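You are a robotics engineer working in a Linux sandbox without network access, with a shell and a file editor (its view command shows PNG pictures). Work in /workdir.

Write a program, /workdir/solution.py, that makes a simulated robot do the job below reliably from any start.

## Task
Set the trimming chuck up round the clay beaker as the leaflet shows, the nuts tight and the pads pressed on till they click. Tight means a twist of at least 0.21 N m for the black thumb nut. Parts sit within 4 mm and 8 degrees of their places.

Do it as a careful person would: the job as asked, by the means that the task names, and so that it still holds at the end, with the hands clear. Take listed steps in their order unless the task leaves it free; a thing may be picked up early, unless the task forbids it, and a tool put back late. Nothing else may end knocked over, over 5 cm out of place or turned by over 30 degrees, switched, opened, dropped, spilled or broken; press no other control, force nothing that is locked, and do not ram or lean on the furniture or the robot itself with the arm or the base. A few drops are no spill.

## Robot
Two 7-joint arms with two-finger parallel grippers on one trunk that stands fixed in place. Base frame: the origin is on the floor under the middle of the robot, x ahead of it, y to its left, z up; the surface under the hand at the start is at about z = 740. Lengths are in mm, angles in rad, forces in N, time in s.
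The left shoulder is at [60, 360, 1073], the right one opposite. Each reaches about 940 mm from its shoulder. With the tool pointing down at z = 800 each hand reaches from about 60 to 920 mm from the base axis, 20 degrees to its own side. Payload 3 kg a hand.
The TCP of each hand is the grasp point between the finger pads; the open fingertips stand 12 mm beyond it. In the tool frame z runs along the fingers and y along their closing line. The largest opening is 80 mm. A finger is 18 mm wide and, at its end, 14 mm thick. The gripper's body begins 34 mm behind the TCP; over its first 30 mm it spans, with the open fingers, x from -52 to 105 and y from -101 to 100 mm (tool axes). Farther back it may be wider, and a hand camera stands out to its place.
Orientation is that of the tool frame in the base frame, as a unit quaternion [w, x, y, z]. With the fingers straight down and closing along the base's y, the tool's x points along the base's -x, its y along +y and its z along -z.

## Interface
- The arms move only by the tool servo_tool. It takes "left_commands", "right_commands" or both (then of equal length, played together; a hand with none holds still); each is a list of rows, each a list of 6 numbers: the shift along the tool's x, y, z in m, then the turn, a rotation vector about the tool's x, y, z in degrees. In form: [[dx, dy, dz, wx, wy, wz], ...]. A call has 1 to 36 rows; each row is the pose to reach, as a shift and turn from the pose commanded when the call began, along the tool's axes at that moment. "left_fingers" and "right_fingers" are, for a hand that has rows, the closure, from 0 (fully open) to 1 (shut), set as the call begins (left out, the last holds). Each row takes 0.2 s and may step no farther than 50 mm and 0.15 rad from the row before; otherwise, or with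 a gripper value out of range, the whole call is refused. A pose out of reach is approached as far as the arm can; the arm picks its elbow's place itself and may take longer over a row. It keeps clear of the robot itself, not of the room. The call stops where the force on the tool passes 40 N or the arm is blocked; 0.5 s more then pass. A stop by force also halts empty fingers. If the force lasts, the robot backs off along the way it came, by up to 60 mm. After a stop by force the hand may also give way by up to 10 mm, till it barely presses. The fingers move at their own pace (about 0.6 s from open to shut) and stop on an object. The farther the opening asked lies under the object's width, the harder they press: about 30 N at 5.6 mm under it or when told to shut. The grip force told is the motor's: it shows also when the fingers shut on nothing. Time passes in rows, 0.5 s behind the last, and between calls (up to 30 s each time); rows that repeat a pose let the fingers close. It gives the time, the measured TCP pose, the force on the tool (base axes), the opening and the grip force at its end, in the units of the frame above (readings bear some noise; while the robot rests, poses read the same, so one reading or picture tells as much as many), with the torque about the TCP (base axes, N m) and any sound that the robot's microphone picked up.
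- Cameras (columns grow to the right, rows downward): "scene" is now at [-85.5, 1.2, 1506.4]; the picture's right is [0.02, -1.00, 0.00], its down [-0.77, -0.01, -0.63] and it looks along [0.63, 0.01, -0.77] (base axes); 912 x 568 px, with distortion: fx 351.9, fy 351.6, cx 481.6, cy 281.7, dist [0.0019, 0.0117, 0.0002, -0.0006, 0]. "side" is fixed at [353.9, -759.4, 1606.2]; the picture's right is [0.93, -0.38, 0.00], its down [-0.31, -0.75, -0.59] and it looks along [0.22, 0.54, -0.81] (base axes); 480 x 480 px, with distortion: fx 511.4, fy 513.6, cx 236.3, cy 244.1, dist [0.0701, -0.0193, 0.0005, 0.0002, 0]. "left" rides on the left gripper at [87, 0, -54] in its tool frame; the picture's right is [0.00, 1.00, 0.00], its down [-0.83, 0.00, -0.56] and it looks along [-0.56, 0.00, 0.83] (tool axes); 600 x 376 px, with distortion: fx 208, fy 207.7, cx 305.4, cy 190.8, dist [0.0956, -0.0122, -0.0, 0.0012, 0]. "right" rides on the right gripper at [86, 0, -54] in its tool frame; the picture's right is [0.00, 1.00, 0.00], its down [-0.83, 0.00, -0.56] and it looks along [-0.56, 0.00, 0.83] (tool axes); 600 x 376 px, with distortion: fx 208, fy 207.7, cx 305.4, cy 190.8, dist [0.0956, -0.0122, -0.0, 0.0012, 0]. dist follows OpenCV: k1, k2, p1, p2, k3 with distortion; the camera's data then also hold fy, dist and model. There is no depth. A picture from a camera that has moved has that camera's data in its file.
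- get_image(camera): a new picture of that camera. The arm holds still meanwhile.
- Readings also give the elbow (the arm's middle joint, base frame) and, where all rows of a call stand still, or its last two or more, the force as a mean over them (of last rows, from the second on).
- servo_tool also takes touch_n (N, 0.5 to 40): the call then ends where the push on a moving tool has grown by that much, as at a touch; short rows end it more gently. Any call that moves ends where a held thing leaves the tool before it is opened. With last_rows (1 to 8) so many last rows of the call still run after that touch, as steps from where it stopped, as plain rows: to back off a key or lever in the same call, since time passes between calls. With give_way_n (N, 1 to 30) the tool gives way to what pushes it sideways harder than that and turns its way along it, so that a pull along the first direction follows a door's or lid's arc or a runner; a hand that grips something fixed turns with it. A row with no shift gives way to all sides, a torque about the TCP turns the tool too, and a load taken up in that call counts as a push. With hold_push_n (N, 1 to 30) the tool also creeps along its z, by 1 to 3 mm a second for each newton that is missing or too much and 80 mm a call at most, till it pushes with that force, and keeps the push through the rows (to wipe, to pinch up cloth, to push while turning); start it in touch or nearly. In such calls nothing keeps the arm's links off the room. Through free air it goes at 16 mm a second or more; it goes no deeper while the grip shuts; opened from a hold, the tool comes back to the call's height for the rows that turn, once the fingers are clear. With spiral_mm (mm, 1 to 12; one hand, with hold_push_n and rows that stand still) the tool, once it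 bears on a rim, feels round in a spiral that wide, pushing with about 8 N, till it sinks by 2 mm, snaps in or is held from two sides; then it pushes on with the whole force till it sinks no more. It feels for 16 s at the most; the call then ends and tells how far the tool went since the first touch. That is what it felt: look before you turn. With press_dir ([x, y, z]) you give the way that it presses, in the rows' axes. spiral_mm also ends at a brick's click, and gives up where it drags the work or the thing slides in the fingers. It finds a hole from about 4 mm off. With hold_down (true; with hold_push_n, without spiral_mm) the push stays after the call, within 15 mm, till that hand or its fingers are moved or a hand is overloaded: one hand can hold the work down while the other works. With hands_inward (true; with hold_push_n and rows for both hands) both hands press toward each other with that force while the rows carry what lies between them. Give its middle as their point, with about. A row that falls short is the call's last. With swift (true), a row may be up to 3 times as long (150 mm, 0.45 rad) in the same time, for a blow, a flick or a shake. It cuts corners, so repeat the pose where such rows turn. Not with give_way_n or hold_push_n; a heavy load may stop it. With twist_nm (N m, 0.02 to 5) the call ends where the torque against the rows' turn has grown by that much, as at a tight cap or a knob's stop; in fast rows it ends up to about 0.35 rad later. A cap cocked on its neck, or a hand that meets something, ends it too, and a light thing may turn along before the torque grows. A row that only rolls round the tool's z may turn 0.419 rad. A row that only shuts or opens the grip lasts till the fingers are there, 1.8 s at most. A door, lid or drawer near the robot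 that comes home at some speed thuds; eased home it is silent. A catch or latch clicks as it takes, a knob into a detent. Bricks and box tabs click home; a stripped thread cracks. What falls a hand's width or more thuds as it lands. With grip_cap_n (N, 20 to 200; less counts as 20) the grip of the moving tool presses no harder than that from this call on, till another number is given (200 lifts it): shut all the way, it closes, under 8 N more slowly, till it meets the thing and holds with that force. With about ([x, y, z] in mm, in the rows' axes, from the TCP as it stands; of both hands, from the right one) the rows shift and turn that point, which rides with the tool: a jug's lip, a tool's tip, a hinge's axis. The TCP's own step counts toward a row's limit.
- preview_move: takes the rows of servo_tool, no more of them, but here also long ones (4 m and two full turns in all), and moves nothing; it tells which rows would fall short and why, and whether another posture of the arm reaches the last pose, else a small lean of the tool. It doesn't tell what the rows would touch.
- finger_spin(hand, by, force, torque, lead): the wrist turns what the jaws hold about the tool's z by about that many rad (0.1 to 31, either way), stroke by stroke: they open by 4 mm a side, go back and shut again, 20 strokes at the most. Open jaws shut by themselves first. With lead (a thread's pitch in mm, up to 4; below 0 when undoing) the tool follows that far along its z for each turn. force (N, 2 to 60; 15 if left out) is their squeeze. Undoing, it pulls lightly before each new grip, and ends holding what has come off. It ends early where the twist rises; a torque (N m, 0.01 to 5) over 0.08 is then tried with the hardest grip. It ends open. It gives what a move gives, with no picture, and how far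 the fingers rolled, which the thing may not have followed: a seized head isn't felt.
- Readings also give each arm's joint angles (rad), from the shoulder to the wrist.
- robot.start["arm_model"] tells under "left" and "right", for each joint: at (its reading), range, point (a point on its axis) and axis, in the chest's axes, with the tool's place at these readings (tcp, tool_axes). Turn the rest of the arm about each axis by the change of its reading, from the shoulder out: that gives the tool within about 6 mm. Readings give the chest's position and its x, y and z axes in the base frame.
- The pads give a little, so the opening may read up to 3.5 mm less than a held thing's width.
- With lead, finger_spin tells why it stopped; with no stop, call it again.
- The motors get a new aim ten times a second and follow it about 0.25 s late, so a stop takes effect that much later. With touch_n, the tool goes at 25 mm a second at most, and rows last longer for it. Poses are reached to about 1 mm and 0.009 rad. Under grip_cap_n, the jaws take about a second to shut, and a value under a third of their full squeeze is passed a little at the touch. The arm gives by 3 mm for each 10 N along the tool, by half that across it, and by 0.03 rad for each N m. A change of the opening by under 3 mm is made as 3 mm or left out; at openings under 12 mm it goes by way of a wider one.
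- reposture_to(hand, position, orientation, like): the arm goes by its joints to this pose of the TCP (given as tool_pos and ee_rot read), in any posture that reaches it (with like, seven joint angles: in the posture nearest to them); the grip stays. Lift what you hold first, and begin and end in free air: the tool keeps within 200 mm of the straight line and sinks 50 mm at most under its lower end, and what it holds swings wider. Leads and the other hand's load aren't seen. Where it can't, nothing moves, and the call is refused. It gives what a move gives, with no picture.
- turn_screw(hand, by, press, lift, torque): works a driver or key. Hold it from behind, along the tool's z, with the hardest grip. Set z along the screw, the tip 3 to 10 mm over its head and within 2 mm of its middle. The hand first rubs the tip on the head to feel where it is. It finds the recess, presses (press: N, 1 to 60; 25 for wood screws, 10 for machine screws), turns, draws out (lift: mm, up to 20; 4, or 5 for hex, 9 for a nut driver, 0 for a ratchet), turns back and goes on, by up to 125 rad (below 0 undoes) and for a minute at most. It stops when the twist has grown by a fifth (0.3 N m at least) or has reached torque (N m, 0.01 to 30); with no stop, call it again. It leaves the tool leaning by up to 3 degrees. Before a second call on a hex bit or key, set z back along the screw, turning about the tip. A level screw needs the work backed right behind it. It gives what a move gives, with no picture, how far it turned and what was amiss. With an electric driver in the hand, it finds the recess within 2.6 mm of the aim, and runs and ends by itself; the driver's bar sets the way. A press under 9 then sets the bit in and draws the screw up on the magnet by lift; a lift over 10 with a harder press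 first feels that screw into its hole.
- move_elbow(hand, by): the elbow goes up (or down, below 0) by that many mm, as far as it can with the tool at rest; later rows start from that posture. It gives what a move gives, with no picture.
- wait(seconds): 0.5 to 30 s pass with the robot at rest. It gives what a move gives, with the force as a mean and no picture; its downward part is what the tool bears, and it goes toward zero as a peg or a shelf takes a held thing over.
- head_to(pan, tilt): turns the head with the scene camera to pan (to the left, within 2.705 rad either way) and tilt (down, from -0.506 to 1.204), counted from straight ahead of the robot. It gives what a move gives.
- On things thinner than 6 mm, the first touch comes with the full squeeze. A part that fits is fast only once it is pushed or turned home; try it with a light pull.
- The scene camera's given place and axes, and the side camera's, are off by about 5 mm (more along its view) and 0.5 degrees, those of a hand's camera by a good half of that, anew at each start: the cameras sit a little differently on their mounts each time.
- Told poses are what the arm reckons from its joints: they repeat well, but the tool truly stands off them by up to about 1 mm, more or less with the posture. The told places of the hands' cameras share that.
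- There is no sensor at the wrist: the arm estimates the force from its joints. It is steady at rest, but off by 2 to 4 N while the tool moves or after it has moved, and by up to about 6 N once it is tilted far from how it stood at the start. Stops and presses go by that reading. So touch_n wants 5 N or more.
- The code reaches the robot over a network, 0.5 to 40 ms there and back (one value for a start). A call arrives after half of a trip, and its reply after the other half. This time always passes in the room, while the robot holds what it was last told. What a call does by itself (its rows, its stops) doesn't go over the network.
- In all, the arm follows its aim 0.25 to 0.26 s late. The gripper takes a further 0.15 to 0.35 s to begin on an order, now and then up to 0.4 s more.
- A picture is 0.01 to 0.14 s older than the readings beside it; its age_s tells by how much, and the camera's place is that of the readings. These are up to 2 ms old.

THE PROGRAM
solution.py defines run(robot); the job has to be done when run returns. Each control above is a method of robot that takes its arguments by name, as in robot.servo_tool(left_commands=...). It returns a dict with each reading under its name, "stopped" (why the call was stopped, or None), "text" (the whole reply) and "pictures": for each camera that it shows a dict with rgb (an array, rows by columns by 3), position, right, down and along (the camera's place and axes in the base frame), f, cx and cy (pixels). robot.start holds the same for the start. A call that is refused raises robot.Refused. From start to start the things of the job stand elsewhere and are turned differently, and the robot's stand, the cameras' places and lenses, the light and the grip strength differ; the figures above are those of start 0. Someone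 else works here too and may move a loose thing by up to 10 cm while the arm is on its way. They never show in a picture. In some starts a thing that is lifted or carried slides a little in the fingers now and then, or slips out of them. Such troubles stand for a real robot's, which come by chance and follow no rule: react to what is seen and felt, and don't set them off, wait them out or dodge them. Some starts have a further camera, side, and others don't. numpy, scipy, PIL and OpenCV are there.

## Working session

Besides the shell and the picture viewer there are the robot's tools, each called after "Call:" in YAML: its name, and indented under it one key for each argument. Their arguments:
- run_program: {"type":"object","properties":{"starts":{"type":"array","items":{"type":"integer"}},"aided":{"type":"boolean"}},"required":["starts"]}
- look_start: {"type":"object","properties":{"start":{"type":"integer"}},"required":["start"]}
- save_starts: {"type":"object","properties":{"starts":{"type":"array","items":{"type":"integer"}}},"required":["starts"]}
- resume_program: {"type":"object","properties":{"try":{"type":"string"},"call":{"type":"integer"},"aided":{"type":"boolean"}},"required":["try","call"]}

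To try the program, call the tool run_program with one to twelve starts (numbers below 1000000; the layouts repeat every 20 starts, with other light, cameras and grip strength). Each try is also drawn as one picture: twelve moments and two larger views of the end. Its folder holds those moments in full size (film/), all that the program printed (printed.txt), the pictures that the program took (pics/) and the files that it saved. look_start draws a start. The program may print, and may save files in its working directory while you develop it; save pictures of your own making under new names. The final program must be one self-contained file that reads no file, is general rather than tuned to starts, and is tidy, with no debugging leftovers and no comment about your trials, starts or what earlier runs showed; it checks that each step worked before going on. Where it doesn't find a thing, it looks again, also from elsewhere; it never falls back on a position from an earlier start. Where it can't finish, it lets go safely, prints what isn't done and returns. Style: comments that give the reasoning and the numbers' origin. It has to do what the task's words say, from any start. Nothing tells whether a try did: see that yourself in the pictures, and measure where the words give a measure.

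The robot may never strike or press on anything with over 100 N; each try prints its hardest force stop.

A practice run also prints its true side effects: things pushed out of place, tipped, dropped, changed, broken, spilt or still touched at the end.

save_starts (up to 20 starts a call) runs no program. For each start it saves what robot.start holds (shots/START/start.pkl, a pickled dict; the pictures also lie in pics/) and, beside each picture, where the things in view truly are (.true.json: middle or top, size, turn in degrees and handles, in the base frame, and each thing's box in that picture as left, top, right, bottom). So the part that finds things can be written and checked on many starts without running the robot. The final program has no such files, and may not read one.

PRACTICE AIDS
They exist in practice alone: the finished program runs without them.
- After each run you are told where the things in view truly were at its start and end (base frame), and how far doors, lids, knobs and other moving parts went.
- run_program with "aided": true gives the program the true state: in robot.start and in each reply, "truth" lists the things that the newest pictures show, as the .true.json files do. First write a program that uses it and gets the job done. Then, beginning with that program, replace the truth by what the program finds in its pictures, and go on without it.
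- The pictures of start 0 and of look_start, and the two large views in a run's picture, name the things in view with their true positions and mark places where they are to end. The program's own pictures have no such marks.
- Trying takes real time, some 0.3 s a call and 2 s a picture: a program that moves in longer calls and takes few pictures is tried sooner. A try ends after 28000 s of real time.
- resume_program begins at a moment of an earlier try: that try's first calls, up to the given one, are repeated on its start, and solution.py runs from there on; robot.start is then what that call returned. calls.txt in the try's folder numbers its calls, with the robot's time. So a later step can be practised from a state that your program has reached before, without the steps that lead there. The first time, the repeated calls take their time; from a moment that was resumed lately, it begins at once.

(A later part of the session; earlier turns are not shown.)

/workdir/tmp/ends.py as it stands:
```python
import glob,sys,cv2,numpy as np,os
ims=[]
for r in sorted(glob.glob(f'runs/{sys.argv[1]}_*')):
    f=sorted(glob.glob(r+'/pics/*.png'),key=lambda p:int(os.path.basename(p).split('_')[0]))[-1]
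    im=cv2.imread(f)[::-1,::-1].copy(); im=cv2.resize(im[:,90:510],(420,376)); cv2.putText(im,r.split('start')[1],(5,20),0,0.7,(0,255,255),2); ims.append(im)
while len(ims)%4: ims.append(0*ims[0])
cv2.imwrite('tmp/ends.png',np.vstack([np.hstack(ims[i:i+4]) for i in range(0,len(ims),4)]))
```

Call:
run_program:
  starts: [240,242,244,246,247,248,249,251,253,255,257,258]

```text
start 240: the program ran to its end; ended at 1839 s after 1077 calls; force stops 0; side effects: none; picture: runs/040_start240/film.png
truly, at the start (base frame, mm): chuck plate middle [565.0, -75.0, 789.0], turned -90.0 degrees; chuck jaw middle [548.0, 126.0, 761.0], turned 54.0 degrees; nylon washer middle [580.0, -245.0, 766.0], turned -90.0 degrees; steel chuck post middle [655.0, -265.0, 787.0], turned -90.0 degrees; chuck jaw middle [571.0, 343.0, 749.0], turned -178.0 degrees; nylon washer middle [580.0, -295.0, 766.0], turned -90.0 degrees; steel chuck post middle [655.0, -320.0, 787.0], turned -90.0 degrees; chuck jaw middle [671.0, 225.0, 761.0], turned -135.0 degrees; nylon washer middle [580.0, -345.0, 766.0], turned -90.0 degrees; steel chuck post middle [655.0, -375.0, 787.0], turned -90.0 degrees; cork mat middle [435.0, 105.0, 758.0], turned -90.0 degrees; wooden centring cone middle [401.0, 200.0, 771.0], turned 47.0 degrees; upturned clay beaker middle [429.0, 346.0, 768.0], turned -174.0 degrees; brass trimming spinner middle [406.0, 37.0, 762.0], turned 111.0 degrees; black thumb nut middle [534.0, -256.0, 760.0], turned 126.0 degrees; rubber pad middle [417.0, -108.0, 765.0], turned 118.0 degrees
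truly, at the end (base frame, mm): chuck plate middle [565.0, -75.0, 789.0], turned -91.0 degrees; chuck jaw middle [636.0, -76.0, 791.0], turned -1.0 degrees; nylon washer middle [659.0, -77.0, 802.0], turned -91.0 degrees; steel chuck post middle [608.0, -75.0, 817.0], turned -74.0 degrees; chuck jaw middle [531.0, -12.0, 791.0], turned 119.0 degrees; nylon washer middle [520.0, 8.0, 802.0], turned -136.0 degrees; steel chuck post middle [545.0, -37.0, 817.0], turned -72.0 degrees; chuck jaw middle [529.0, -136.0, 791.0], turned -121.0 degrees; nylon washer middle [517.0, -155.0, 802.0], turned -61.0 degrees; steel chuck post middle [544.0, -111.0, 817.0], turned -43.0 degrees; cork mat middle [566.0, -75.0, 788.0], turned -89.0 degrees; wooden centring cone middle [566.0, -75.0, 813.0], turned 46.0 degrees; upturned clay beaker middle [566.0, -74.0, 838.0], turned -116.0 degrees; brass trimming spinner middle [566.0, -75.0, 886.0], turned 109.0 degrees; black thumb nut middle [659.0, -77.0, 812.0], turned 92.0 degrees; rubber pad middle [545.0, -37.0, 849.0], turned 116.0 degrees
The chuck is set up.

start 242: the program ran to its end; ended at 2158 s after 1298 calls; force stops 0; side effects: none; picture: runs/040_start242/film.png
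truly, at the start (base frame, mm): chuck plate middle [615.0, 25.0, 789.0], turned -90.0 degrees; chuck jaw middle [752.0, 312.0, 761.0], turned 84.0 degrees; nylon washer middle [630.0, -145.0, 766.0], turned -90.0 degrees; steel chuck post middle [705.0, -165.0, 787.0], turned -90.0 degrees; chuck jaw middle [568.0, 261.0, 761.0], turned 148.0 degrees; nylon washer middle [630.0, -195.0, 766.0], turned -90.0 degrees; steel chuck post middle [705.0, -220.0, 787.0], turned -90.0 degrees; chuck jaw middle [666.0, 350.0, 761.0], turned -20.0 degrees; nylon washer middle [630.0, -245.0, 766.0], turned -90.0 degrees; steel chuck post middle [705.0, -275.0, 787.0], turned -90.0 degrees; cork mat middle [485.0, 205.0, 758.0], turned -90.0 degrees; wooden centring cone middle [537.0, 351.0, 771.0], turned 75.0 degrees; upturned clay beaker middle [454.0, 367.0, 796.0], turned 21.0 degrees; brass trimming spinner middle [455.0, 71.0, 762.0], turned -105.0 degrees; black thumb nut middle [574.0, -147.0, 760.0], turned 169.0 degrees; rubber pad middle [480.0, -145.0, 765.0], turned 90.0 degrees
truly, at the end (base frame, mm): chuck plate middle [615.0, 25.0, 789.0], turned -91.0 degrees; chuck jaw middle [581.0, 88.0, 791.0], turned 119.0 degrees; nylon washer middle [570.0, 108.0, 802.0], turned 29.0 degrees; steel chuck post middle [593.0, -11.0, 817.0], turned -87.0 degrees; chuck jaw middle [578.0, -36.0, 791.0], turned -121.0 degrees; nylon washer middle [709.0, 23.0, 802.0], turned -91.0 degrees; steel chuck post middle [658.0, 24.0, 817.0], turned -73.0 degrees; chuck jaw middle [687.0, 24.0, 791.0], turned -1.0 degrees; nylon washer middle [566.0, -55.0, 802.0], turned -61.0 degrees; steel chuck post middle [595.0, 62.0, 817.0], turned -60.0 degrees; cork mat middle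 [615.0, 26.0, 788.0], turned -106.0 degrees; wooden centring cone middle [615.0, 25.0, 813.0], turned 74.0 degrees; upturned clay beaker middle [616.0, 24.0, 838.0], turned 14.0 degrees; brass trimming spinner middle [616.0, 24.0, 886.0], turned -106.0 degrees; black thumb nut middle [566.0, -55.0, 812.0], turned 147.0 degrees; rubber pad middle [593.0, -11.0, 849.0], turned 92.0 degrees
Trying again: the jaw slipped out of the fingers.
Trying again: the post slipped out of the fingers.
Trying again: the post slipped out of the fingers.
Trying again: the post slipped out of the fingers.
The chuck is set up.

start 244: the program ran to its end; ended at 1868 s after 1116 calls; force stops 0; side effects: none; picture: runs/040_start244/film.png
truly, at the start (base frame, mm): chuck plate middle [615.0, -25.0, 789.0], turned -90.0 degrees; chuck jaw middle [566.0, 167.0, 761.0], turned 116.0 degrees; nylon washer middle [630.0, -195.0, 766.0], turned -90.0 degrees; steel chuck post middle [705.0, -215.0, 787.0], turned -90.0 degrees; chuck jaw middle [468.0, 325.0, 761.0], turned -99.0 degrees; nylon washer middle [630.0, -245.0, 766.0], turned -90.0 degrees; steel chuck post middle [705.0, -270.0, 787.0], turned -90.0 degrees; chuck jaw middle [608.0, 281.0, 761.0], turned -94.0 degrees; nylon washer middle [630.0, -295.0, 766.0], turned -90.0 degrees; steel chuck post middle [705.0, -325.0, 787.0], turned -90.0 degrees; cork mat middle [485.0, 155.0, 758.0], turned -90.0 degrees; wooden centring cone middle [681.0, 252.0, 771.0], turned -28.0 degrees; upturned clay beaker middle [542.0, 384.0, 784.0], turned -173.0 degrees; brass trimming spinner middle [458.0, 52.0, 762.0], turned 163.0 degrees; black thumb nut middle [555.0, -195.0, 760.0], turned 90.0 degrees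; rubber pad middle [480.0, -195.0, 765.0], turned 90.0 degrees
truly, at the end (base frame, mm): chuck plate middle [615.0, -25.0, 789.0], turned -91.0 degrees; chuck jaw middle [580.0, 38.0, 791.0], turned 119.0 degrees; nylon washer middle [569.0, 57.0, 802.0], turned -91.0 degrees; steel chuck post middle [594.0, 13.0, 817.0], turned -93.0 degrees; chuck jaw middle [579.0, -86.0, 791.0], turned -121.0 degrees; nylon washer middle [709.0, -26.0, 802.0], turned -91.0 degrees; steel chuck post middle [594.0, -62.0, 817.0], turned -48.0 degrees; chuck jaw middle [687.0, -26.0, 791.0], turned 0.0 degrees; nylon washer middle [567.0, -106.0, 802.0], turned -32.0 degrees; steel chuck post middle [658.0, -26.0, 817.0], turned -92.0 degrees; cork mat middle [615.0, -25.0, 788.0], turned -74.0 degrees; wooden centring cone middle [616.0, -25.0, 813.0], turned -29.0 degrees; upturned clay beaker middle [617.0, -26.0, 838.0], turned -144.0 degrees; brass trimming spinner middle [617.0, -26.0, 886.0], turned 162.0 degrees; black thumb nut middle [567.0, -106.0, 812.0], turned 66.0 degrees; rubber pad middle [594.0, 13.0, 849.0], turned 93.0 degrees
The chuck is set up.

start 246: the program ran to its end; ended at 1975 s after 1179 calls; force stops 0; side effects: none; picture: runs/040_start246/film.png
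truly, at the start (base frame, mm): chuck plate middle [715.0, -25.0, 789.0], turned -90.0 degrees; chuck jaw middle [802.0, 147.0, 761.0], turned -159.0 degrees; nylon washer middle [730.0, -195.0, 766.0], turned -90.0 degrees; steel chuck post middle [805.0, -215.0, 787.0], turned -90.0 degrees; chuck jaw middle [711.0, 260.0, 761.0], turned -170.0 degrees; nylon washer middle [730.0, -245.0, 766.0], turned -90.0 degrees; steel chuck post middle [805.0, -270.0, 787.0], turned -90.0 degrees; chuck jaw middle [781.0, 313.0, 761.0], turned 171.0 degrees; nylon washer middle [730.0, -295.0, 766.0], turned -90.0 degrees; steel chuck post middle [805.0, -325.0, 787.0], turned -90.0 degrees; cork mat middle [610.0, 186.0, 758.0], turned 101.0 degrees; wooden centring cone middle [563.0, 336.0, 771.0], turned -97.0 degrees; upturned clay beaker middle [658.0, 382.0, 784.0], turned -107.0 degrees; brass trimming spinner middle [570.0, 60.0, 762.0], turned -90.0 degrees; black thumb nut middle [557.0, -125.0, 760.0], turned 56.0 degrees; rubber pad middle [564.0, -29.0, 765.0], turned 180.0 degrees
truly, at the end (base frame, mm): chuck plate middle [714.0, -25.0, 789.0], turned -91.0 degrees; chuck jaw middle [677.0, -87.0, 791.0], turned -121.0 degrees; nylon washer middle [666.0, -105.0, 802.0], turned -15.0 degrees; steel chuck post middle [693.0, -62.0, 817.0], turned -48.0 degrees; chuck jaw middle [786.0, -26.0, 791.0], turned -1.0 degrees; nylon washer middle [809.0, -26.0, 802.0], turned -47.0 degrees; steel chuck post middle [757.0, -25.0, 817.0], turned -91.0 degrees; chuck jaw middle [680.0, 38.0, 791.0], turned 119.0 degrees; nylon washer middle [669.0, 57.0, 802.0], turned -152.0 degrees; steel chuck post middle [694.0, 13.0, 817.0], turned -92.0 degrees; cork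 mat middle [715.0, -25.0, 788.0], turned 85.0 degrees; wooden centring cone middle [714.0, -26.0, 813.0], turned -38.0 degrees; upturned clay beaker middle [713.0, -25.0, 838.0], turned -124.0 degrees; brass trimming spinner middle [713.0, -24.0, 886.0], turned -92.0 degrees; black thumb nut middle [669.0, 57.0, 812.0], turned 20.0 degrees; rubber pad middle [757.0, -25.0, 849.0], turned 178.0 degrees
Trying again: the jaw slipped out of the fingers.
The chuck is set up.

start 247: the program ran to its end; ended at 2110 s after 1285 calls; force stops 0; side effects: none; picture: runs/040_start247/film.png
truly, at the start (base frame, mm): chuck plate middle [715.0, -75.0, 789.0], turned -90.0 degrees; chuck jaw middle [837.0, 130.0, 761.0], turned 120.0 degrees; nylon washer middle [730.0, -245.0, 766.0], turned -90.0 degrees; steel chuck post middle [805.0, -265.0, 787.0], turned -90.0 degrees; chuck jaw middle [687.0, 340.0, 749.0], turned -174.0 degrees; nylon washer middle [730.0, -295.0, 766.0], turned -90.0 degrees; steel chuck post middle [805.0, -320.0, 787.0], turned -90.0 degrees; chuck jaw middle [554.0, 280.0, 761.0], turned -9.0 degrees; nylon washer middle [730.0, -345.0, 766.0], turned -90.0 degrees; steel chuck post middle [805.0, -375.0, 787.0], turned -90.0 degrees; cork mat middle [585.0, 105.0, 758.0], turned -90.0 degrees; wooden centring cone middle [658.0, 151.0, 771.0], turned 111.0 degrees; upturned clay beaker middle [809.0, 363.0, 769.0], turned 3.0 degrees; brass trimming spinner middle [570.0, 10.0, 762.0], turned -90.0 degrees; black thumb nut middle [619.0, -236.0, 760.0], turned 90.0 degrees; rubber pad middle [640.0, -284.0, 765.0], turned -114.0 degrees
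truly, at the end (base frame, mm): chuck plate middle [714.0, -75.0, 789.0], turned -91.0 degrees; chuck jaw middle [680.0, -12.0, 791.0], turned 119.0 degrees; nylon washer middle [669.0, 6.0, 802.0], turned -121.0 degrees; steel chuck post middle [757.0, -76.0, 817.0], turned -91.0 degrees; chuck jaw middle [678.0, -136.0, 791.0], turned -121.0 degrees; nylon washer middle [808.0, -77.0, 802.0], turned -61.0 degrees; steel chuck post middle [694.0, -111.0, 817.0], turned -77.0 degrees; chuck jaw middle [786.0, -76.0, 791.0], turned -1.0 degrees; nylon washer middle [666.0, -156.0, 802.0], turned -31.0 degrees; steel chuck post middle [694.0, -37.0, 817.0], turned -93.0 degrees; cork mat middle [715.0, -75.0, 788.0], turned -120.0 degrees; wooden centring cone middle [715.0, -75.0, 813.0], turned 97.0 degrees; upturned clay beaker middle [714.0, -75.0, 838.0], turned -147.0 degrees; brass trimming spinner middle [714.0, -75.0, 886.0], turned -90.0 degrees; black thumb nut middle [666.0, -156.0, 812.0], turned 64.0 degrees; rubber pad middle [757.0, -76.0, 849.0], turned -113.0 degrees
Trying again: the jaw slipped out of the fingers.
The chuck is set up.

start 248: the program ran to its end; ended at 1913 s after 1119 calls; force stops 1, the hardest at 40 N; side effects: none; picture: runs/040_start248/film.png
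truly, at the start (base frame, mm): chuck plate middle [615.0, 75.0, 789.0], turned -90.0 degrees; chuck jaw middle [741.0, 439.0, 761.0], turned -153.0 degrees; nylon washer middle [630.0, -95.0, 766.0], turned -90.0 degrees; steel chuck post middle [705.0, -115.0, 787.0], turned -90.0 degrees; chuck jaw middle [442.0, 360.0, 761.0], turned -18.0 degrees; nylon washer middle [630.0, -145.0, 766.0], turned -90.0 degrees; steel chuck post middle [705.0, -170.0, 787.0], turned -90.0 degrees; chuck jaw middle [640.0, 445.0, 761.0], turned -64.0 degrees; nylon washer middle [630.0, -195.0, 766.0], turned -90.0 degrees; steel chuck post middle [705.0, -225.0, 787.0], turned -90.0 degrees; cork mat middle [713.0, 256.0, 758.0], turned -163.0 degrees; wooden centring cone middle [557.0, 305.0, 771.0], turned 79.0 degrees; upturned clay beaker middle [473.0, 520.0, 769.0], turned -1.0 degrees; brass trimming spinner middle [470.0, 160.0, 762.0], turned -90.0 degrees; black thumb nut middle [534.0, -116.0, 760.0], turned 58.0 degrees; rubber pad middle [481.0, -124.0, 765.0], turned -107.0 degrees
truly, at the end (base frame, mm): chuck plate middle [615.0, 75.0, 789.0], turned -91.0 degrees; chuck jaw middle [577.0, 14.0, 791.0], turned -120.0 degrees; nylon washer middle [709.0, 73.0, 802.0], turned -91.0 degrees; steel chuck post middle [595.0, 113.0, 817.0], turned -93.0 degrees; chuck jaw middle [581.0, 138.0, 791.0], turned 119.0 degrees; nylon washer middle [570.0, 158.0, 802.0], turned -92.0 degrees; steel chuck post middle [657.0, 74.0, 817.0], turned -90.0 degrees; chuck jaw middle [686.0, 73.0, 791.0], turned -1.0 degrees; nylon washer middle [566.0, -5.0, 802.0], turned -61.0 degrees; steel chuck post middle [592.0, 39.0, 817.0], turned -47.0 degrees; cork mat middle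 [615.0, 75.0, 788.0], turned -164.0 degrees; wooden centring cone middle [614.0, 75.0, 813.0], turned 77.0 degrees; upturned clay beaker middle [615.0, 75.0, 838.0], turned -163.0 degrees; brass trimming spinner middle [615.0, 74.0, 886.0], turned -92.0 degrees; black thumb nut middle [709.0, 73.0, 812.0], turned 27.0 degrees; rubber pad middle [592.0, 39.0, 849.0], turned -112.0 degrees
The chuck is set up.

start 249: the program ran to its end; ended at 1959 s after 1154 calls; force stops 0; side effects: none; picture: runs/040_start249/film.png
truly, at the start (base frame, mm): chuck plate middle [515.0, 25.0, 789.0], turned -90.0 degrees; chuck jaw middle [484.0, 226.0, 761.0], turned -9.0 degrees; nylon washer middle [530.0, -145.0, 766.0], turned -90.0 degrees; steel chuck post middle [605.0, -165.0, 787.0], turned -90.0 degrees; chuck jaw middle [603.0, 273.0, 761.0], turned 27.0 degrees; nylon washer middle [530.0, -195.0, 766.0], turned -90.0 degrees; steel chuck post middle [605.0, -220.0, 787.0], turned -90.0 degrees; chuck jaw middle [464.0, 392.0, 761.0], turned -165.0 degrees; nylon washer middle [530.0, -245.0, 766.0], turned -90.0 degrees; steel chuck post middle [605.0, -275.0, 787.0], turned -90.0 degrees; cork mat middle [328.0, 183.0, 756.0], turned -141.0 degrees; wooden centring cone middle [544.0, 418.0, 759.0], turned -172.0 degrees; upturned clay beaker middle [340.0, 300.0, 796.0], turned 59.0 degrees; brass trimming spinner middle [365.0, -24.0, 762.0], turned 171.0 degrees; black thumb nut middle [455.0, -145.0, 760.0], turned 90.0 degrees; rubber pad middle [380.0, -145.0, 765.0], turned 90.0 degrees
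truly, at the end (base frame, mm): chuck plate middle [516.0, 26.0, 789.0], turned -91.0 degrees; chuck jaw middle [479.0, -36.0, 791.0], turned -121.0 degrees; nylon washer middle [470.0, 107.0, 802.0], turned -92.0 degrees; steel chuck post middle [559.0, 25.0, 817.0], turned -89.0 degrees; chuck jaw middle [588.0, 24.0, 791.0], turned -1.0 degrees; nylon washer middle [468.0, -55.0, 802.0], turned -46.0 degrees; steel chuck post middle [494.0, -11.0, 817.0], turned -94.0 degrees; chuck jaw middle [481.0, 88.0, 791.0], turned 119.0 degrees; nylon washer middle [609.0, 24.0, 802.0], turned -92.0 degrees; steel chuck post middle [496.0, 63.0, 817.0], turned -93.0 degrees; cork mat middle [517.0, 26.0, 788.0], turned -155.0 degrees; wooden centring cone middle [517.0, 26.0, 813.0], turned -168.0 degrees; upturned clay beaker middle [517.0, 25.0, 838.0], turned 147.0 degrees; brass trimming spinner middle [517.0, 25.0, 886.0], turned 155.0 degrees; black thumb nut middle [610.0, 24.0, 812.0], turned 58.0 degrees; rubber pad middle [496.0, 63.0, 849.0], turned 83.0 degrees
The chuck is set up.

start 251: the program ran to its end; ended at 1970 s after 1158 calls; force stops 0; side effects: none; picture: runs/040_start251/film.png
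truly, at the start (base frame, mm): chuck plate middle [615.0, 75.0, 789.0], turned -90.0 degrees; chuck jaw middle [662.0, 255.0, 761.0], turned -180.0 degrees; nylon washer middle [630.0, -95.0, 766.0], turned -90.0 degrees; steel chuck post middle [705.0, -115.0, 787.0], turned -90.0 degrees; chuck jaw middle [636.0, 476.0, 749.0], turned -165.0 degrees; nylon washer middle [630.0, -145.0, 766.0], turned -90.0 degrees; steel chuck post middle [705.0, -170.0, 787.0], turned -90.0 degrees; chuck jaw middle [688.0, 357.0, 761.0], turned -150.0 degrees; nylon washer middle [630.0, -195.0, 766.0], turned -90.0 degrees; steel chuck post middle [705.0, -225.0, 787.0], turned -90.0 degrees; cork mat middle [476.0, 244.0, 758.0], turned -163.0 degrees; wooden centring cone middle [562.0, 341.0, 771.0], turned -103.0 degrees; upturned clay beaker middle [489.0, 478.0, 784.0], turned 175.0 degrees; brass trimming spinner middle [470.0, 160.0, 762.0], turned -90.0 degrees; black thumb nut middle [529.0, -93.0, 760.0], turned 11.0 degrees; rubber pad middle [725.0, -77.0, 765.0], turned 148.0 degrees
truly, at the end (base frame, mm): chuck plate middle [615.0, 74.0, 789.0], turned -90.0 degrees; chuck jaw middle [579.0, 136.0, 791.0], turned 120.0 degrees; nylon washer middle [708.0, 73.0, 802.0], turned -91.0 degrees; steel chuck post middle [658.0, 74.0, 817.0], turned -91.0 degrees; chuck jaw middle [579.0, 12.0, 791.0], turned -121.0 degrees; nylon washer middle [568.0, -7.0, 802.0], turned -45.0 degrees; steel chuck post middle [594.0, 38.0, 817.0], turned -93.0 degrees; chuck jaw middle [687.0, 73.0, 791.0], turned -1.0 degrees; nylon washer middle [568.0, 155.0, 802.0], turned -150.0 degrees; steel chuck post middle [594.0, 111.0, 817.0], turned -91.0 degrees; cork mat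 middle [615.0, 74.0, 788.0], turned -150.0 degrees; wooden centring cone middle [615.0, 74.0, 813.0], turned -110.0 degrees; upturned clay beaker middle [615.0, 74.0, 838.0], turned -155.0 degrees; brass trimming spinner middle [615.0, 75.0, 886.0], turned -90.0 degrees; black thumb nut middle [709.0, 74.0, 812.0], turned -22.0 degrees; rubber pad middle [658.0, 74.0, 849.0], turned 149.0 degrees
Trying again: the jaw is not plainly in its place.
Trying again: the pad is not where it was.
The chuck is set up.

start 253: the program ran to its end; ended at 2131 s after 1268 calls; force stops 0; side effects: none; picture: runs/040_start253/film.png
truly, at the start (base frame, mm): chuck plate middle [615.0, -75.0, 789.0], turned -90.0 degrees; chuck jaw middle [760.0, 113.0, 760.0], turned 109.0 degrees; nylon washer middle [630.0, -245.0, 766.0], turned -90.0 degrees; steel chuck post middle [705.0, -265.0, 787.0], turned -90.0 degrees; chuck jaw middle [662.0, 175.0, 761.0], turned -180.0 degrees; nylon washer middle [630.0, -295.0, 766.0], turned -90.0 degrees; steel chuck post middle [705.0, -320.0, 787.0], turned -90.0 degrees; chuck jaw middle [655.0, 274.0, 761.0], turned -42.0 degrees; nylon washer middle [630.0, -345.0, 766.0], turned -90.0 degrees; steel chuck post middle [705.0, -375.0, 787.0], turned -90.0 degrees; cork mat middle [428.0, -172.0, 756.0], turned 180.0 degrees; wooden centring cone middle [455.0, 213.0, 771.0], turned -95.0 degrees; upturned clay beaker middle [524.0, 380.0, 768.0], turned 178.0 degrees; brass trimming spinner middle [462.0, 35.0, 762.0], turned 156.0 degrees; black thumb nut middle [555.0, -245.0, 760.0], turned 90.0 degrees; rubber pad middle [512.0, -242.0, 765.0], turned 118.0 degrees
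truly, at the end (base frame, mm): chuck plate middle [615.0, -75.0, 789.0], turned -91.0 degrees; chuck jaw middle [579.0, -136.0, 791.0], turned -120.0 degrees; nylon washer middle [569.0, 7.0, 802.0], turned -121.0 degrees; steel chuck post middle [594.0, -111.0, 817.0], turned -92.0 degrees; chuck jaw middle [581.0, -12.0, 791.0], turned 119.0 degrees; nylon washer middle [567.0, -155.0, 802.0], turned -46.0 degrees; steel chuck post middle [595.0, -38.0, 817.0], turned -91.0 degrees; chuck jaw middle [687.0, -77.0, 791.0], turned -1.0 degrees; nylon washer middle [709.0, -76.0, 802.0], turned -122.0 degrees; steel chuck post middle [658.0, -76.0, 817.0], turned -88.0 degrees; cork mat middle [616.0, -75.0, 788.0], turned -136.0 degrees; wooden centring cone middle [616.0, -75.0, 813.0], turned -86.0 degrees; upturned clay beaker middle [615.0, -76.0, 838.0], turned 90.0 degrees; brass trimming spinner middle [614.0, -75.0, 886.0], turned 156.0 degrees; black thumb nut middle [569.0, 7.0, 812.0], turned 57.0 degrees; rubber pad middle [595.0, -38.0, 849.0], turned 115.0 degrees
Trying again: the cone slipped out of the fingers.
Trying again: the cone is not where it was.
Trying again: the jaw slipped out of the fingers.
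Trying again: the thumb nut slipped out of the fingers.
Trying again: the post slipped out of the fingers.
The chuck is set up.

start 255: the program ran to its end; ended at 1851 s after 1115 calls; force stops 0; side effects: none; picture: runs/040_start255/film.png
truly, at the start (base frame, mm): chuck plate middle [615.0, -75.0, 789.0], turned -90.0 degrees; chuck jaw middle [623.0, 105.0, 761.0], turned -34.0 degrees; nylon washer middle [630.0, -245.0, 766.0], turned -90.0 degrees; steel chuck post middle [705.0, -265.0, 787.0], turned -90.0 degrees; chuck jaw middle [642.0, 332.0, 755.0], turned -53.0 degrees; nylon washer middle [630.0, -295.0, 766.0], turned -90.0 degrees; steel chuck post middle [705.0, -320.0, 787.0], turned -90.0 degrees; chuck jaw middle [705.0, 184.0, 761.0], turned 1.0 degrees; nylon washer middle [630.0, -345.0, 766.0], turned -90.0 degrees; steel chuck post middle [705.0, -375.0, 787.0], turned -90.0 degrees; cork mat middle [485.0, 105.0, 758.0], turned -90.0 degrees; wooden centring cone middle [497.0, 176.0, 771.0], turned 104.0 degrees; upturned clay beaker middle [507.0, 326.0, 784.0], turned 96.0 degrees; brass trimming spinner middle [456.0, -35.0, 762.0], turned 38.0 degrees; black thumb nut middle [551.0, -282.0, 760.0], turned 67.0 degrees; rubber pad middle [502.0, -242.0, 765.0], turned 111.0 degrees
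truly, at the end (base frame, mm): chuck plate middle [616.0, -75.0, 789.0], turned -91.0 degrees; chuck jaw middle [581.0, -12.0, 791.0], turned 119.0 degrees; nylon washer middle [709.0, -76.0, 802.0], turned -91.0 degrees; steel chuck post middle [659.0, -75.0, 817.0], turned -91.0 degrees; chuck jaw middle [579.0, -136.0, 791.0], turned -121.0 degrees; nylon washer middle [570.0, 7.0, 802.0], turned -91.0 degrees; steel chuck post middle [594.0, -111.0, 817.0], turned -77.0 degrees; chuck jaw middle [688.0, -76.0, 791.0], turned -1.0 degrees; nylon washer middle [568.0, -155.0, 802.0], turned -60.0 degrees; steel chuck post middle [595.0, -37.0, 817.0], turned -73.0 degrees; cork mat middle [616.0, -75.0, 788.0], turned -92.0 degrees; wooden centring cone middle [616.0, -75.0, 813.0], turned 105.0 degrees; upturned clay beaker middle [615.0, -74.0, 838.0], turned 138.0 degrees; brass trimming spinner middle [615.0, -74.0, 886.0], turned 37.0 degrees; black thumb nut middle [568.0, -156.0, 812.0], turned 39.0 degrees; rubber pad middle [594.0, -111.0, 849.0], turned 111.0 degrees
Trying again: the jaw is not where it was.
The chuck is set up.

start 257: the program ran to its end; ended at 2196 s after 1335 calls; force stops 1, the hardest at 40 N; side effects: none; picture: runs/040_start257/film.png
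truly, at the start (base frame, mm): chuck plate middle [715.0, -25.0, 789.0], turned -90.0 degrees; chuck jaw middle [530.0, 164.0, 760.0], turned -50.0 degrees; nylon washer middle [730.0, -195.0, 766.0], turned -90.0 degrees; steel chuck post middle [805.0, -215.0, 787.0], turned -90.0 degrees; chuck jaw middle [762.0, 225.0, 761.0], turned -180.0 degrees; nylon washer middle [730.0, -245.0, 766.0], turned -90.0 degrees; steel chuck post middle [805.0, -270.0, 787.0], turned -90.0 degrees; chuck jaw middle [741.0, 365.0, 756.0], turned -155.0 degrees; nylon washer middle [730.0, -295.0, 766.0], turned -90.0 degrees; steel chuck post middle [805.0, -325.0, 787.0], turned -90.0 degrees; cork mat middle [530.0, -64.0, 756.0], turned -121.0 degrees; wooden centring cone middle [646.0, 386.0, 759.0], turned 170.0 degrees; upturned clay beaker middle [669.0, 258.0, 796.0], turned -2.0 degrees; brass trimming spinner middle [570.0, 60.0, 762.0], turned -90.0 degrees; black thumb nut middle [626.0, -187.0, 760.0], turned -156.0 degrees; rubber pad middle [580.0, -195.0, 765.0], turned 90.0 degrees
truly, at the end (base frame, mm): chuck plate middle [715.0, -24.0, 789.0], turned -91.0 degrees; chuck jaw middle [787.0, -25.0, 791.0], turned 0.0 degrees; nylon washer middle [669.0, 59.0, 802.0], turned -136.0 degrees; steel chuck post middle [694.0, -61.0, 817.0], turned -91.0 degrees; chuck jaw middle [679.0, -86.0, 791.0], turned -121.0 degrees; nylon washer middle [810.0, -25.0, 802.0], turned -61.0 degrees; steel chuck post middle [758.0, -25.0, 817.0], turned -90.0 degrees; chuck jaw middle [680.0, 39.0, 791.0], turned 118.0 degrees; nylon washer middle [667.0, -105.0, 802.0], turned -30.0 degrees; steel chuck post middle [694.0, 13.0, 817.0], turned -92.0 degrees; cork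 mat middle [716.0, -24.0, 788.0], turned -50.0 degrees; wooden centring cone middle [716.0, -24.0, 813.0], turned 169.0 degrees; upturned clay beaker middle [716.0, -23.0, 838.0], turned -13.0 degrees; brass trimming spinner middle [716.0, -23.0, 886.0], turned -90.0 degrees; black thumb nut middle [667.0, -105.0, 812.0], turned 176.0 degrees; rubber pad middle [694.0, 13.0, 849.0], turned 101.0 degrees
Trying again: the pad slipped out of the fingers.
The chuck is set up.

start 258: the program ran to its end; ended at 1844 s after 1057 calls; force stops 0; side effects: none; picture: runs/040_start258/film.png
truly, at the start (base frame, mm): chuck plate middle [565.0, 75.0, 789.0], turned -90.0 degrees; chuck jaw middle [613.0, 255.0, 761.0], turned -180.0 degrees; nylon washer middle [580.0, -95.0, 766.0], turned -90.0 degrees; steel chuck post middle [655.0, -115.0, 787.0], turned -90.0 degrees; chuck jaw middle [505.0, 477.0, 756.0], turned -81.0 degrees; nylon washer middle [580.0, -145.0, 766.0], turned -90.0 degrees; steel chuck post middle [655.0, -170.0, 787.0], turned -90.0 degrees; chuck jaw middle [665.0, 397.0, 761.0], turned -112.0 degrees; nylon washer middle [580.0, -195.0, 766.0], turned -90.0 degrees; steel chuck post middle [655.0, -225.0, 787.0], turned -90.0 degrees; cork mat middle [399.0, 48.0, 758.0], turned -86.0 degrees; wooden centring cone middle [409.0, 463.0, 766.0], turned 164.0 degrees; upturned clay beaker middle [522.0, 365.0, 796.0], turned 162.0 degrees; brass trimming spinner middle [409.0, 191.0, 762.0], turned 48.0 degrees; black thumb nut middle [505.0, -95.0, 760.0], turned 90.0 degrees; rubber pad middle [411.0, -21.0, 765.0], turned 168.0 degrees
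truly, at the end (base frame, mm): chuck plate middle [566.0, 75.0, 789.0], turned -91.0 degrees; chuck jaw middle [529.0, 14.0, 791.0], turned -120.0 degrees; nylon washer middle [659.0, 74.0, 802.0], turned -92.0 degrees; steel chuck post middle [609.0, 74.0, 817.0], turned -90.0 degrees; chuck jaw middle [531.0, 137.0, 791.0], turned 119.0 degrees; nylon washer middle [520.0, 157.0, 802.0], turned -167.0 degrees; steel chuck post middle [545.0, 112.0, 817.0], turned -91.0 degrees; chuck jaw middle [638.0, 74.0, 791.0], turned -1.0 degrees; nylon washer middle [517.0, -6.0, 802.0], turned -61.0 degrees; steel chuck post middle [544.0, 39.0, 817.0], turned -45.0 degrees; cork mat middle [566.0, 75.0, 788.0], turned -71.0 degrees; wooden centring cone middle [566.0, 75.0, 813.0], turned 167.0 degrees; upturned clay beaker middle [566.0, 75.0, 838.0], turned 163.0 degrees; brass trimming spinner middle [568.0, 74.0, 886.0], turned 47.0 degrees; black thumb nut middle [660.0, 74.0, 812.0], turned 64.0 degrees; rubber pad middle [544.0, 39.0, 849.0], turned 169.0 degrees
The chuck is set up.
```

```bash
cd /workdir && cmp solution.py runs/040_start258/solution.py && echo "same as the file that ran"; grep -n -i -E "pickle|truth|log\.txt|[^_]open\(|debug" solution.py; ./py tmp/ends.py 040; grep -c slipped runs/040*/printed.txt; grep -h -i -E "click|tight|stiff|Not finished|cleared" runs/040*/printed.txt
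```

```text
same as the file that ran
runs/040_start240/printed.txt:0
runs/040_start242/printed.txt:4
runs/040_start244/printed.txt:0
runs/040_start246/printed.txt:1
runs/040_start247/printed.txt:1
runs/040_start248/printed.txt:0
runs/040_start249/printed.txt:0
runs/040_start251/printed.txt:0
runs/040_start253/printed.txt:4
runs/040_start255/printed.txt:0
runs/040_start257/printed.txt:1
runs/040_start258/printed.txt:0
```

View /workdir/tmp/ends.png

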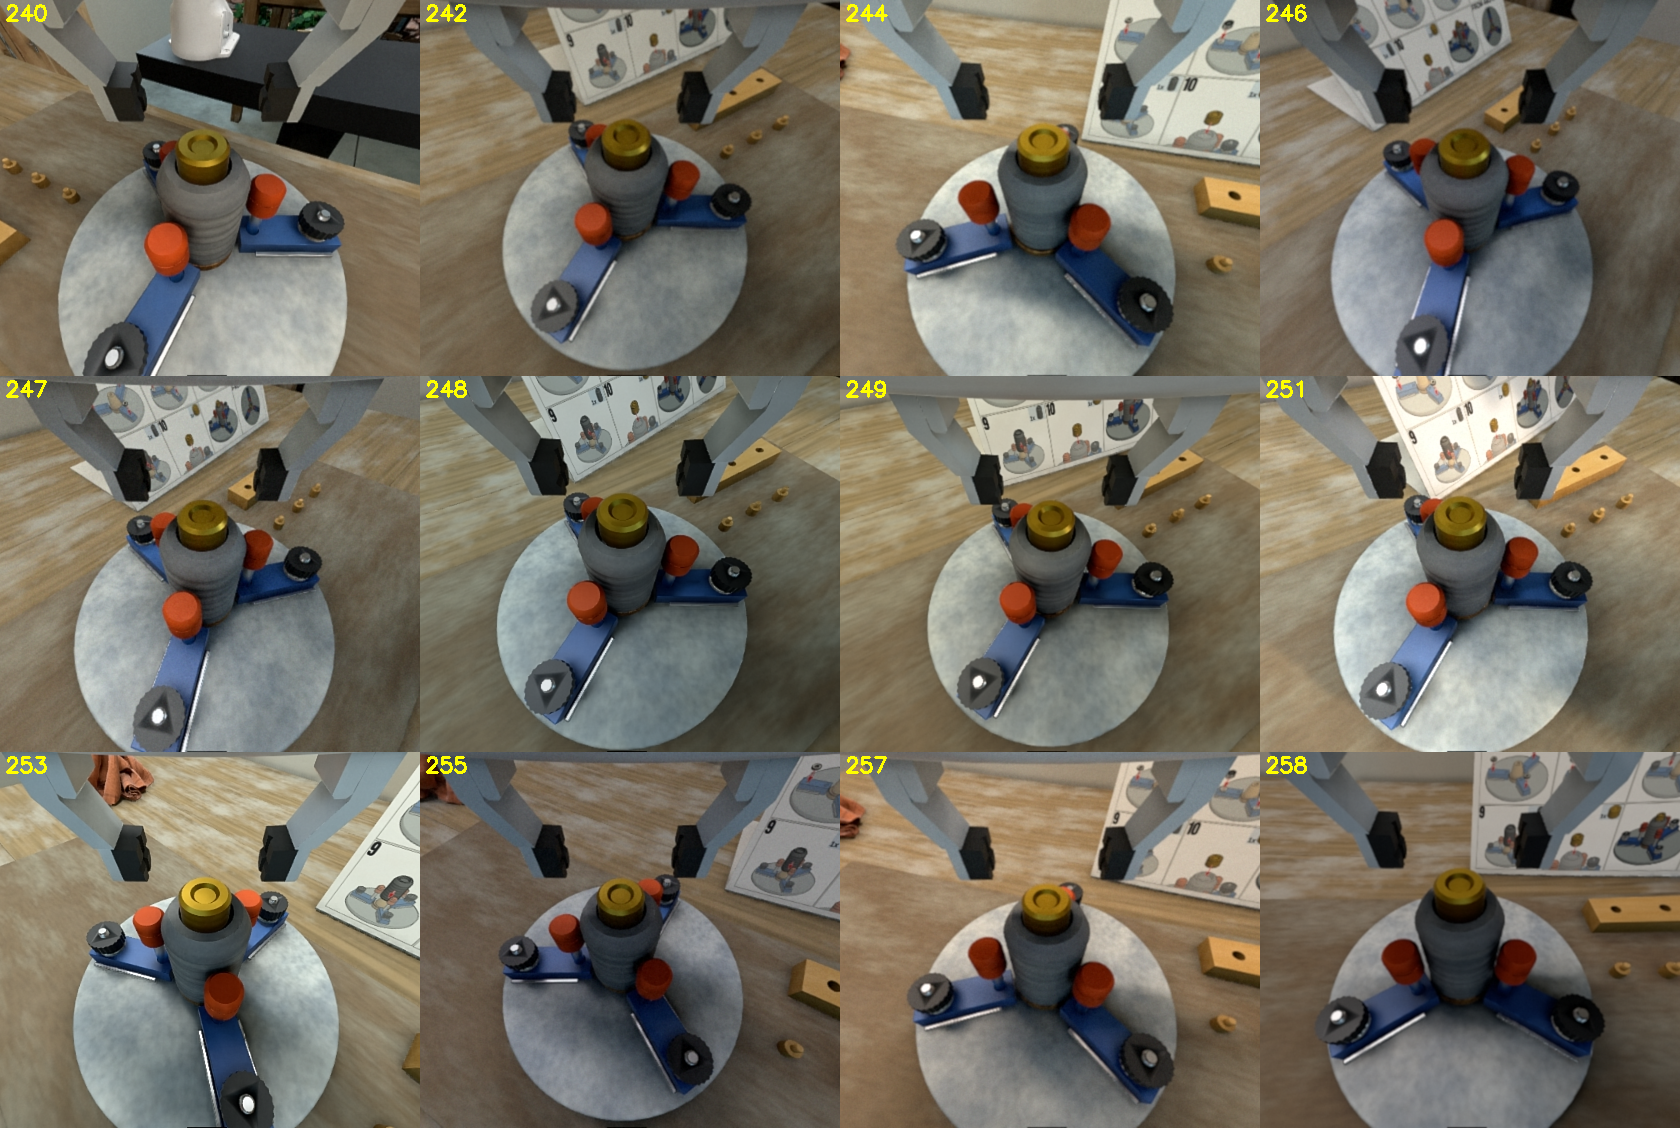

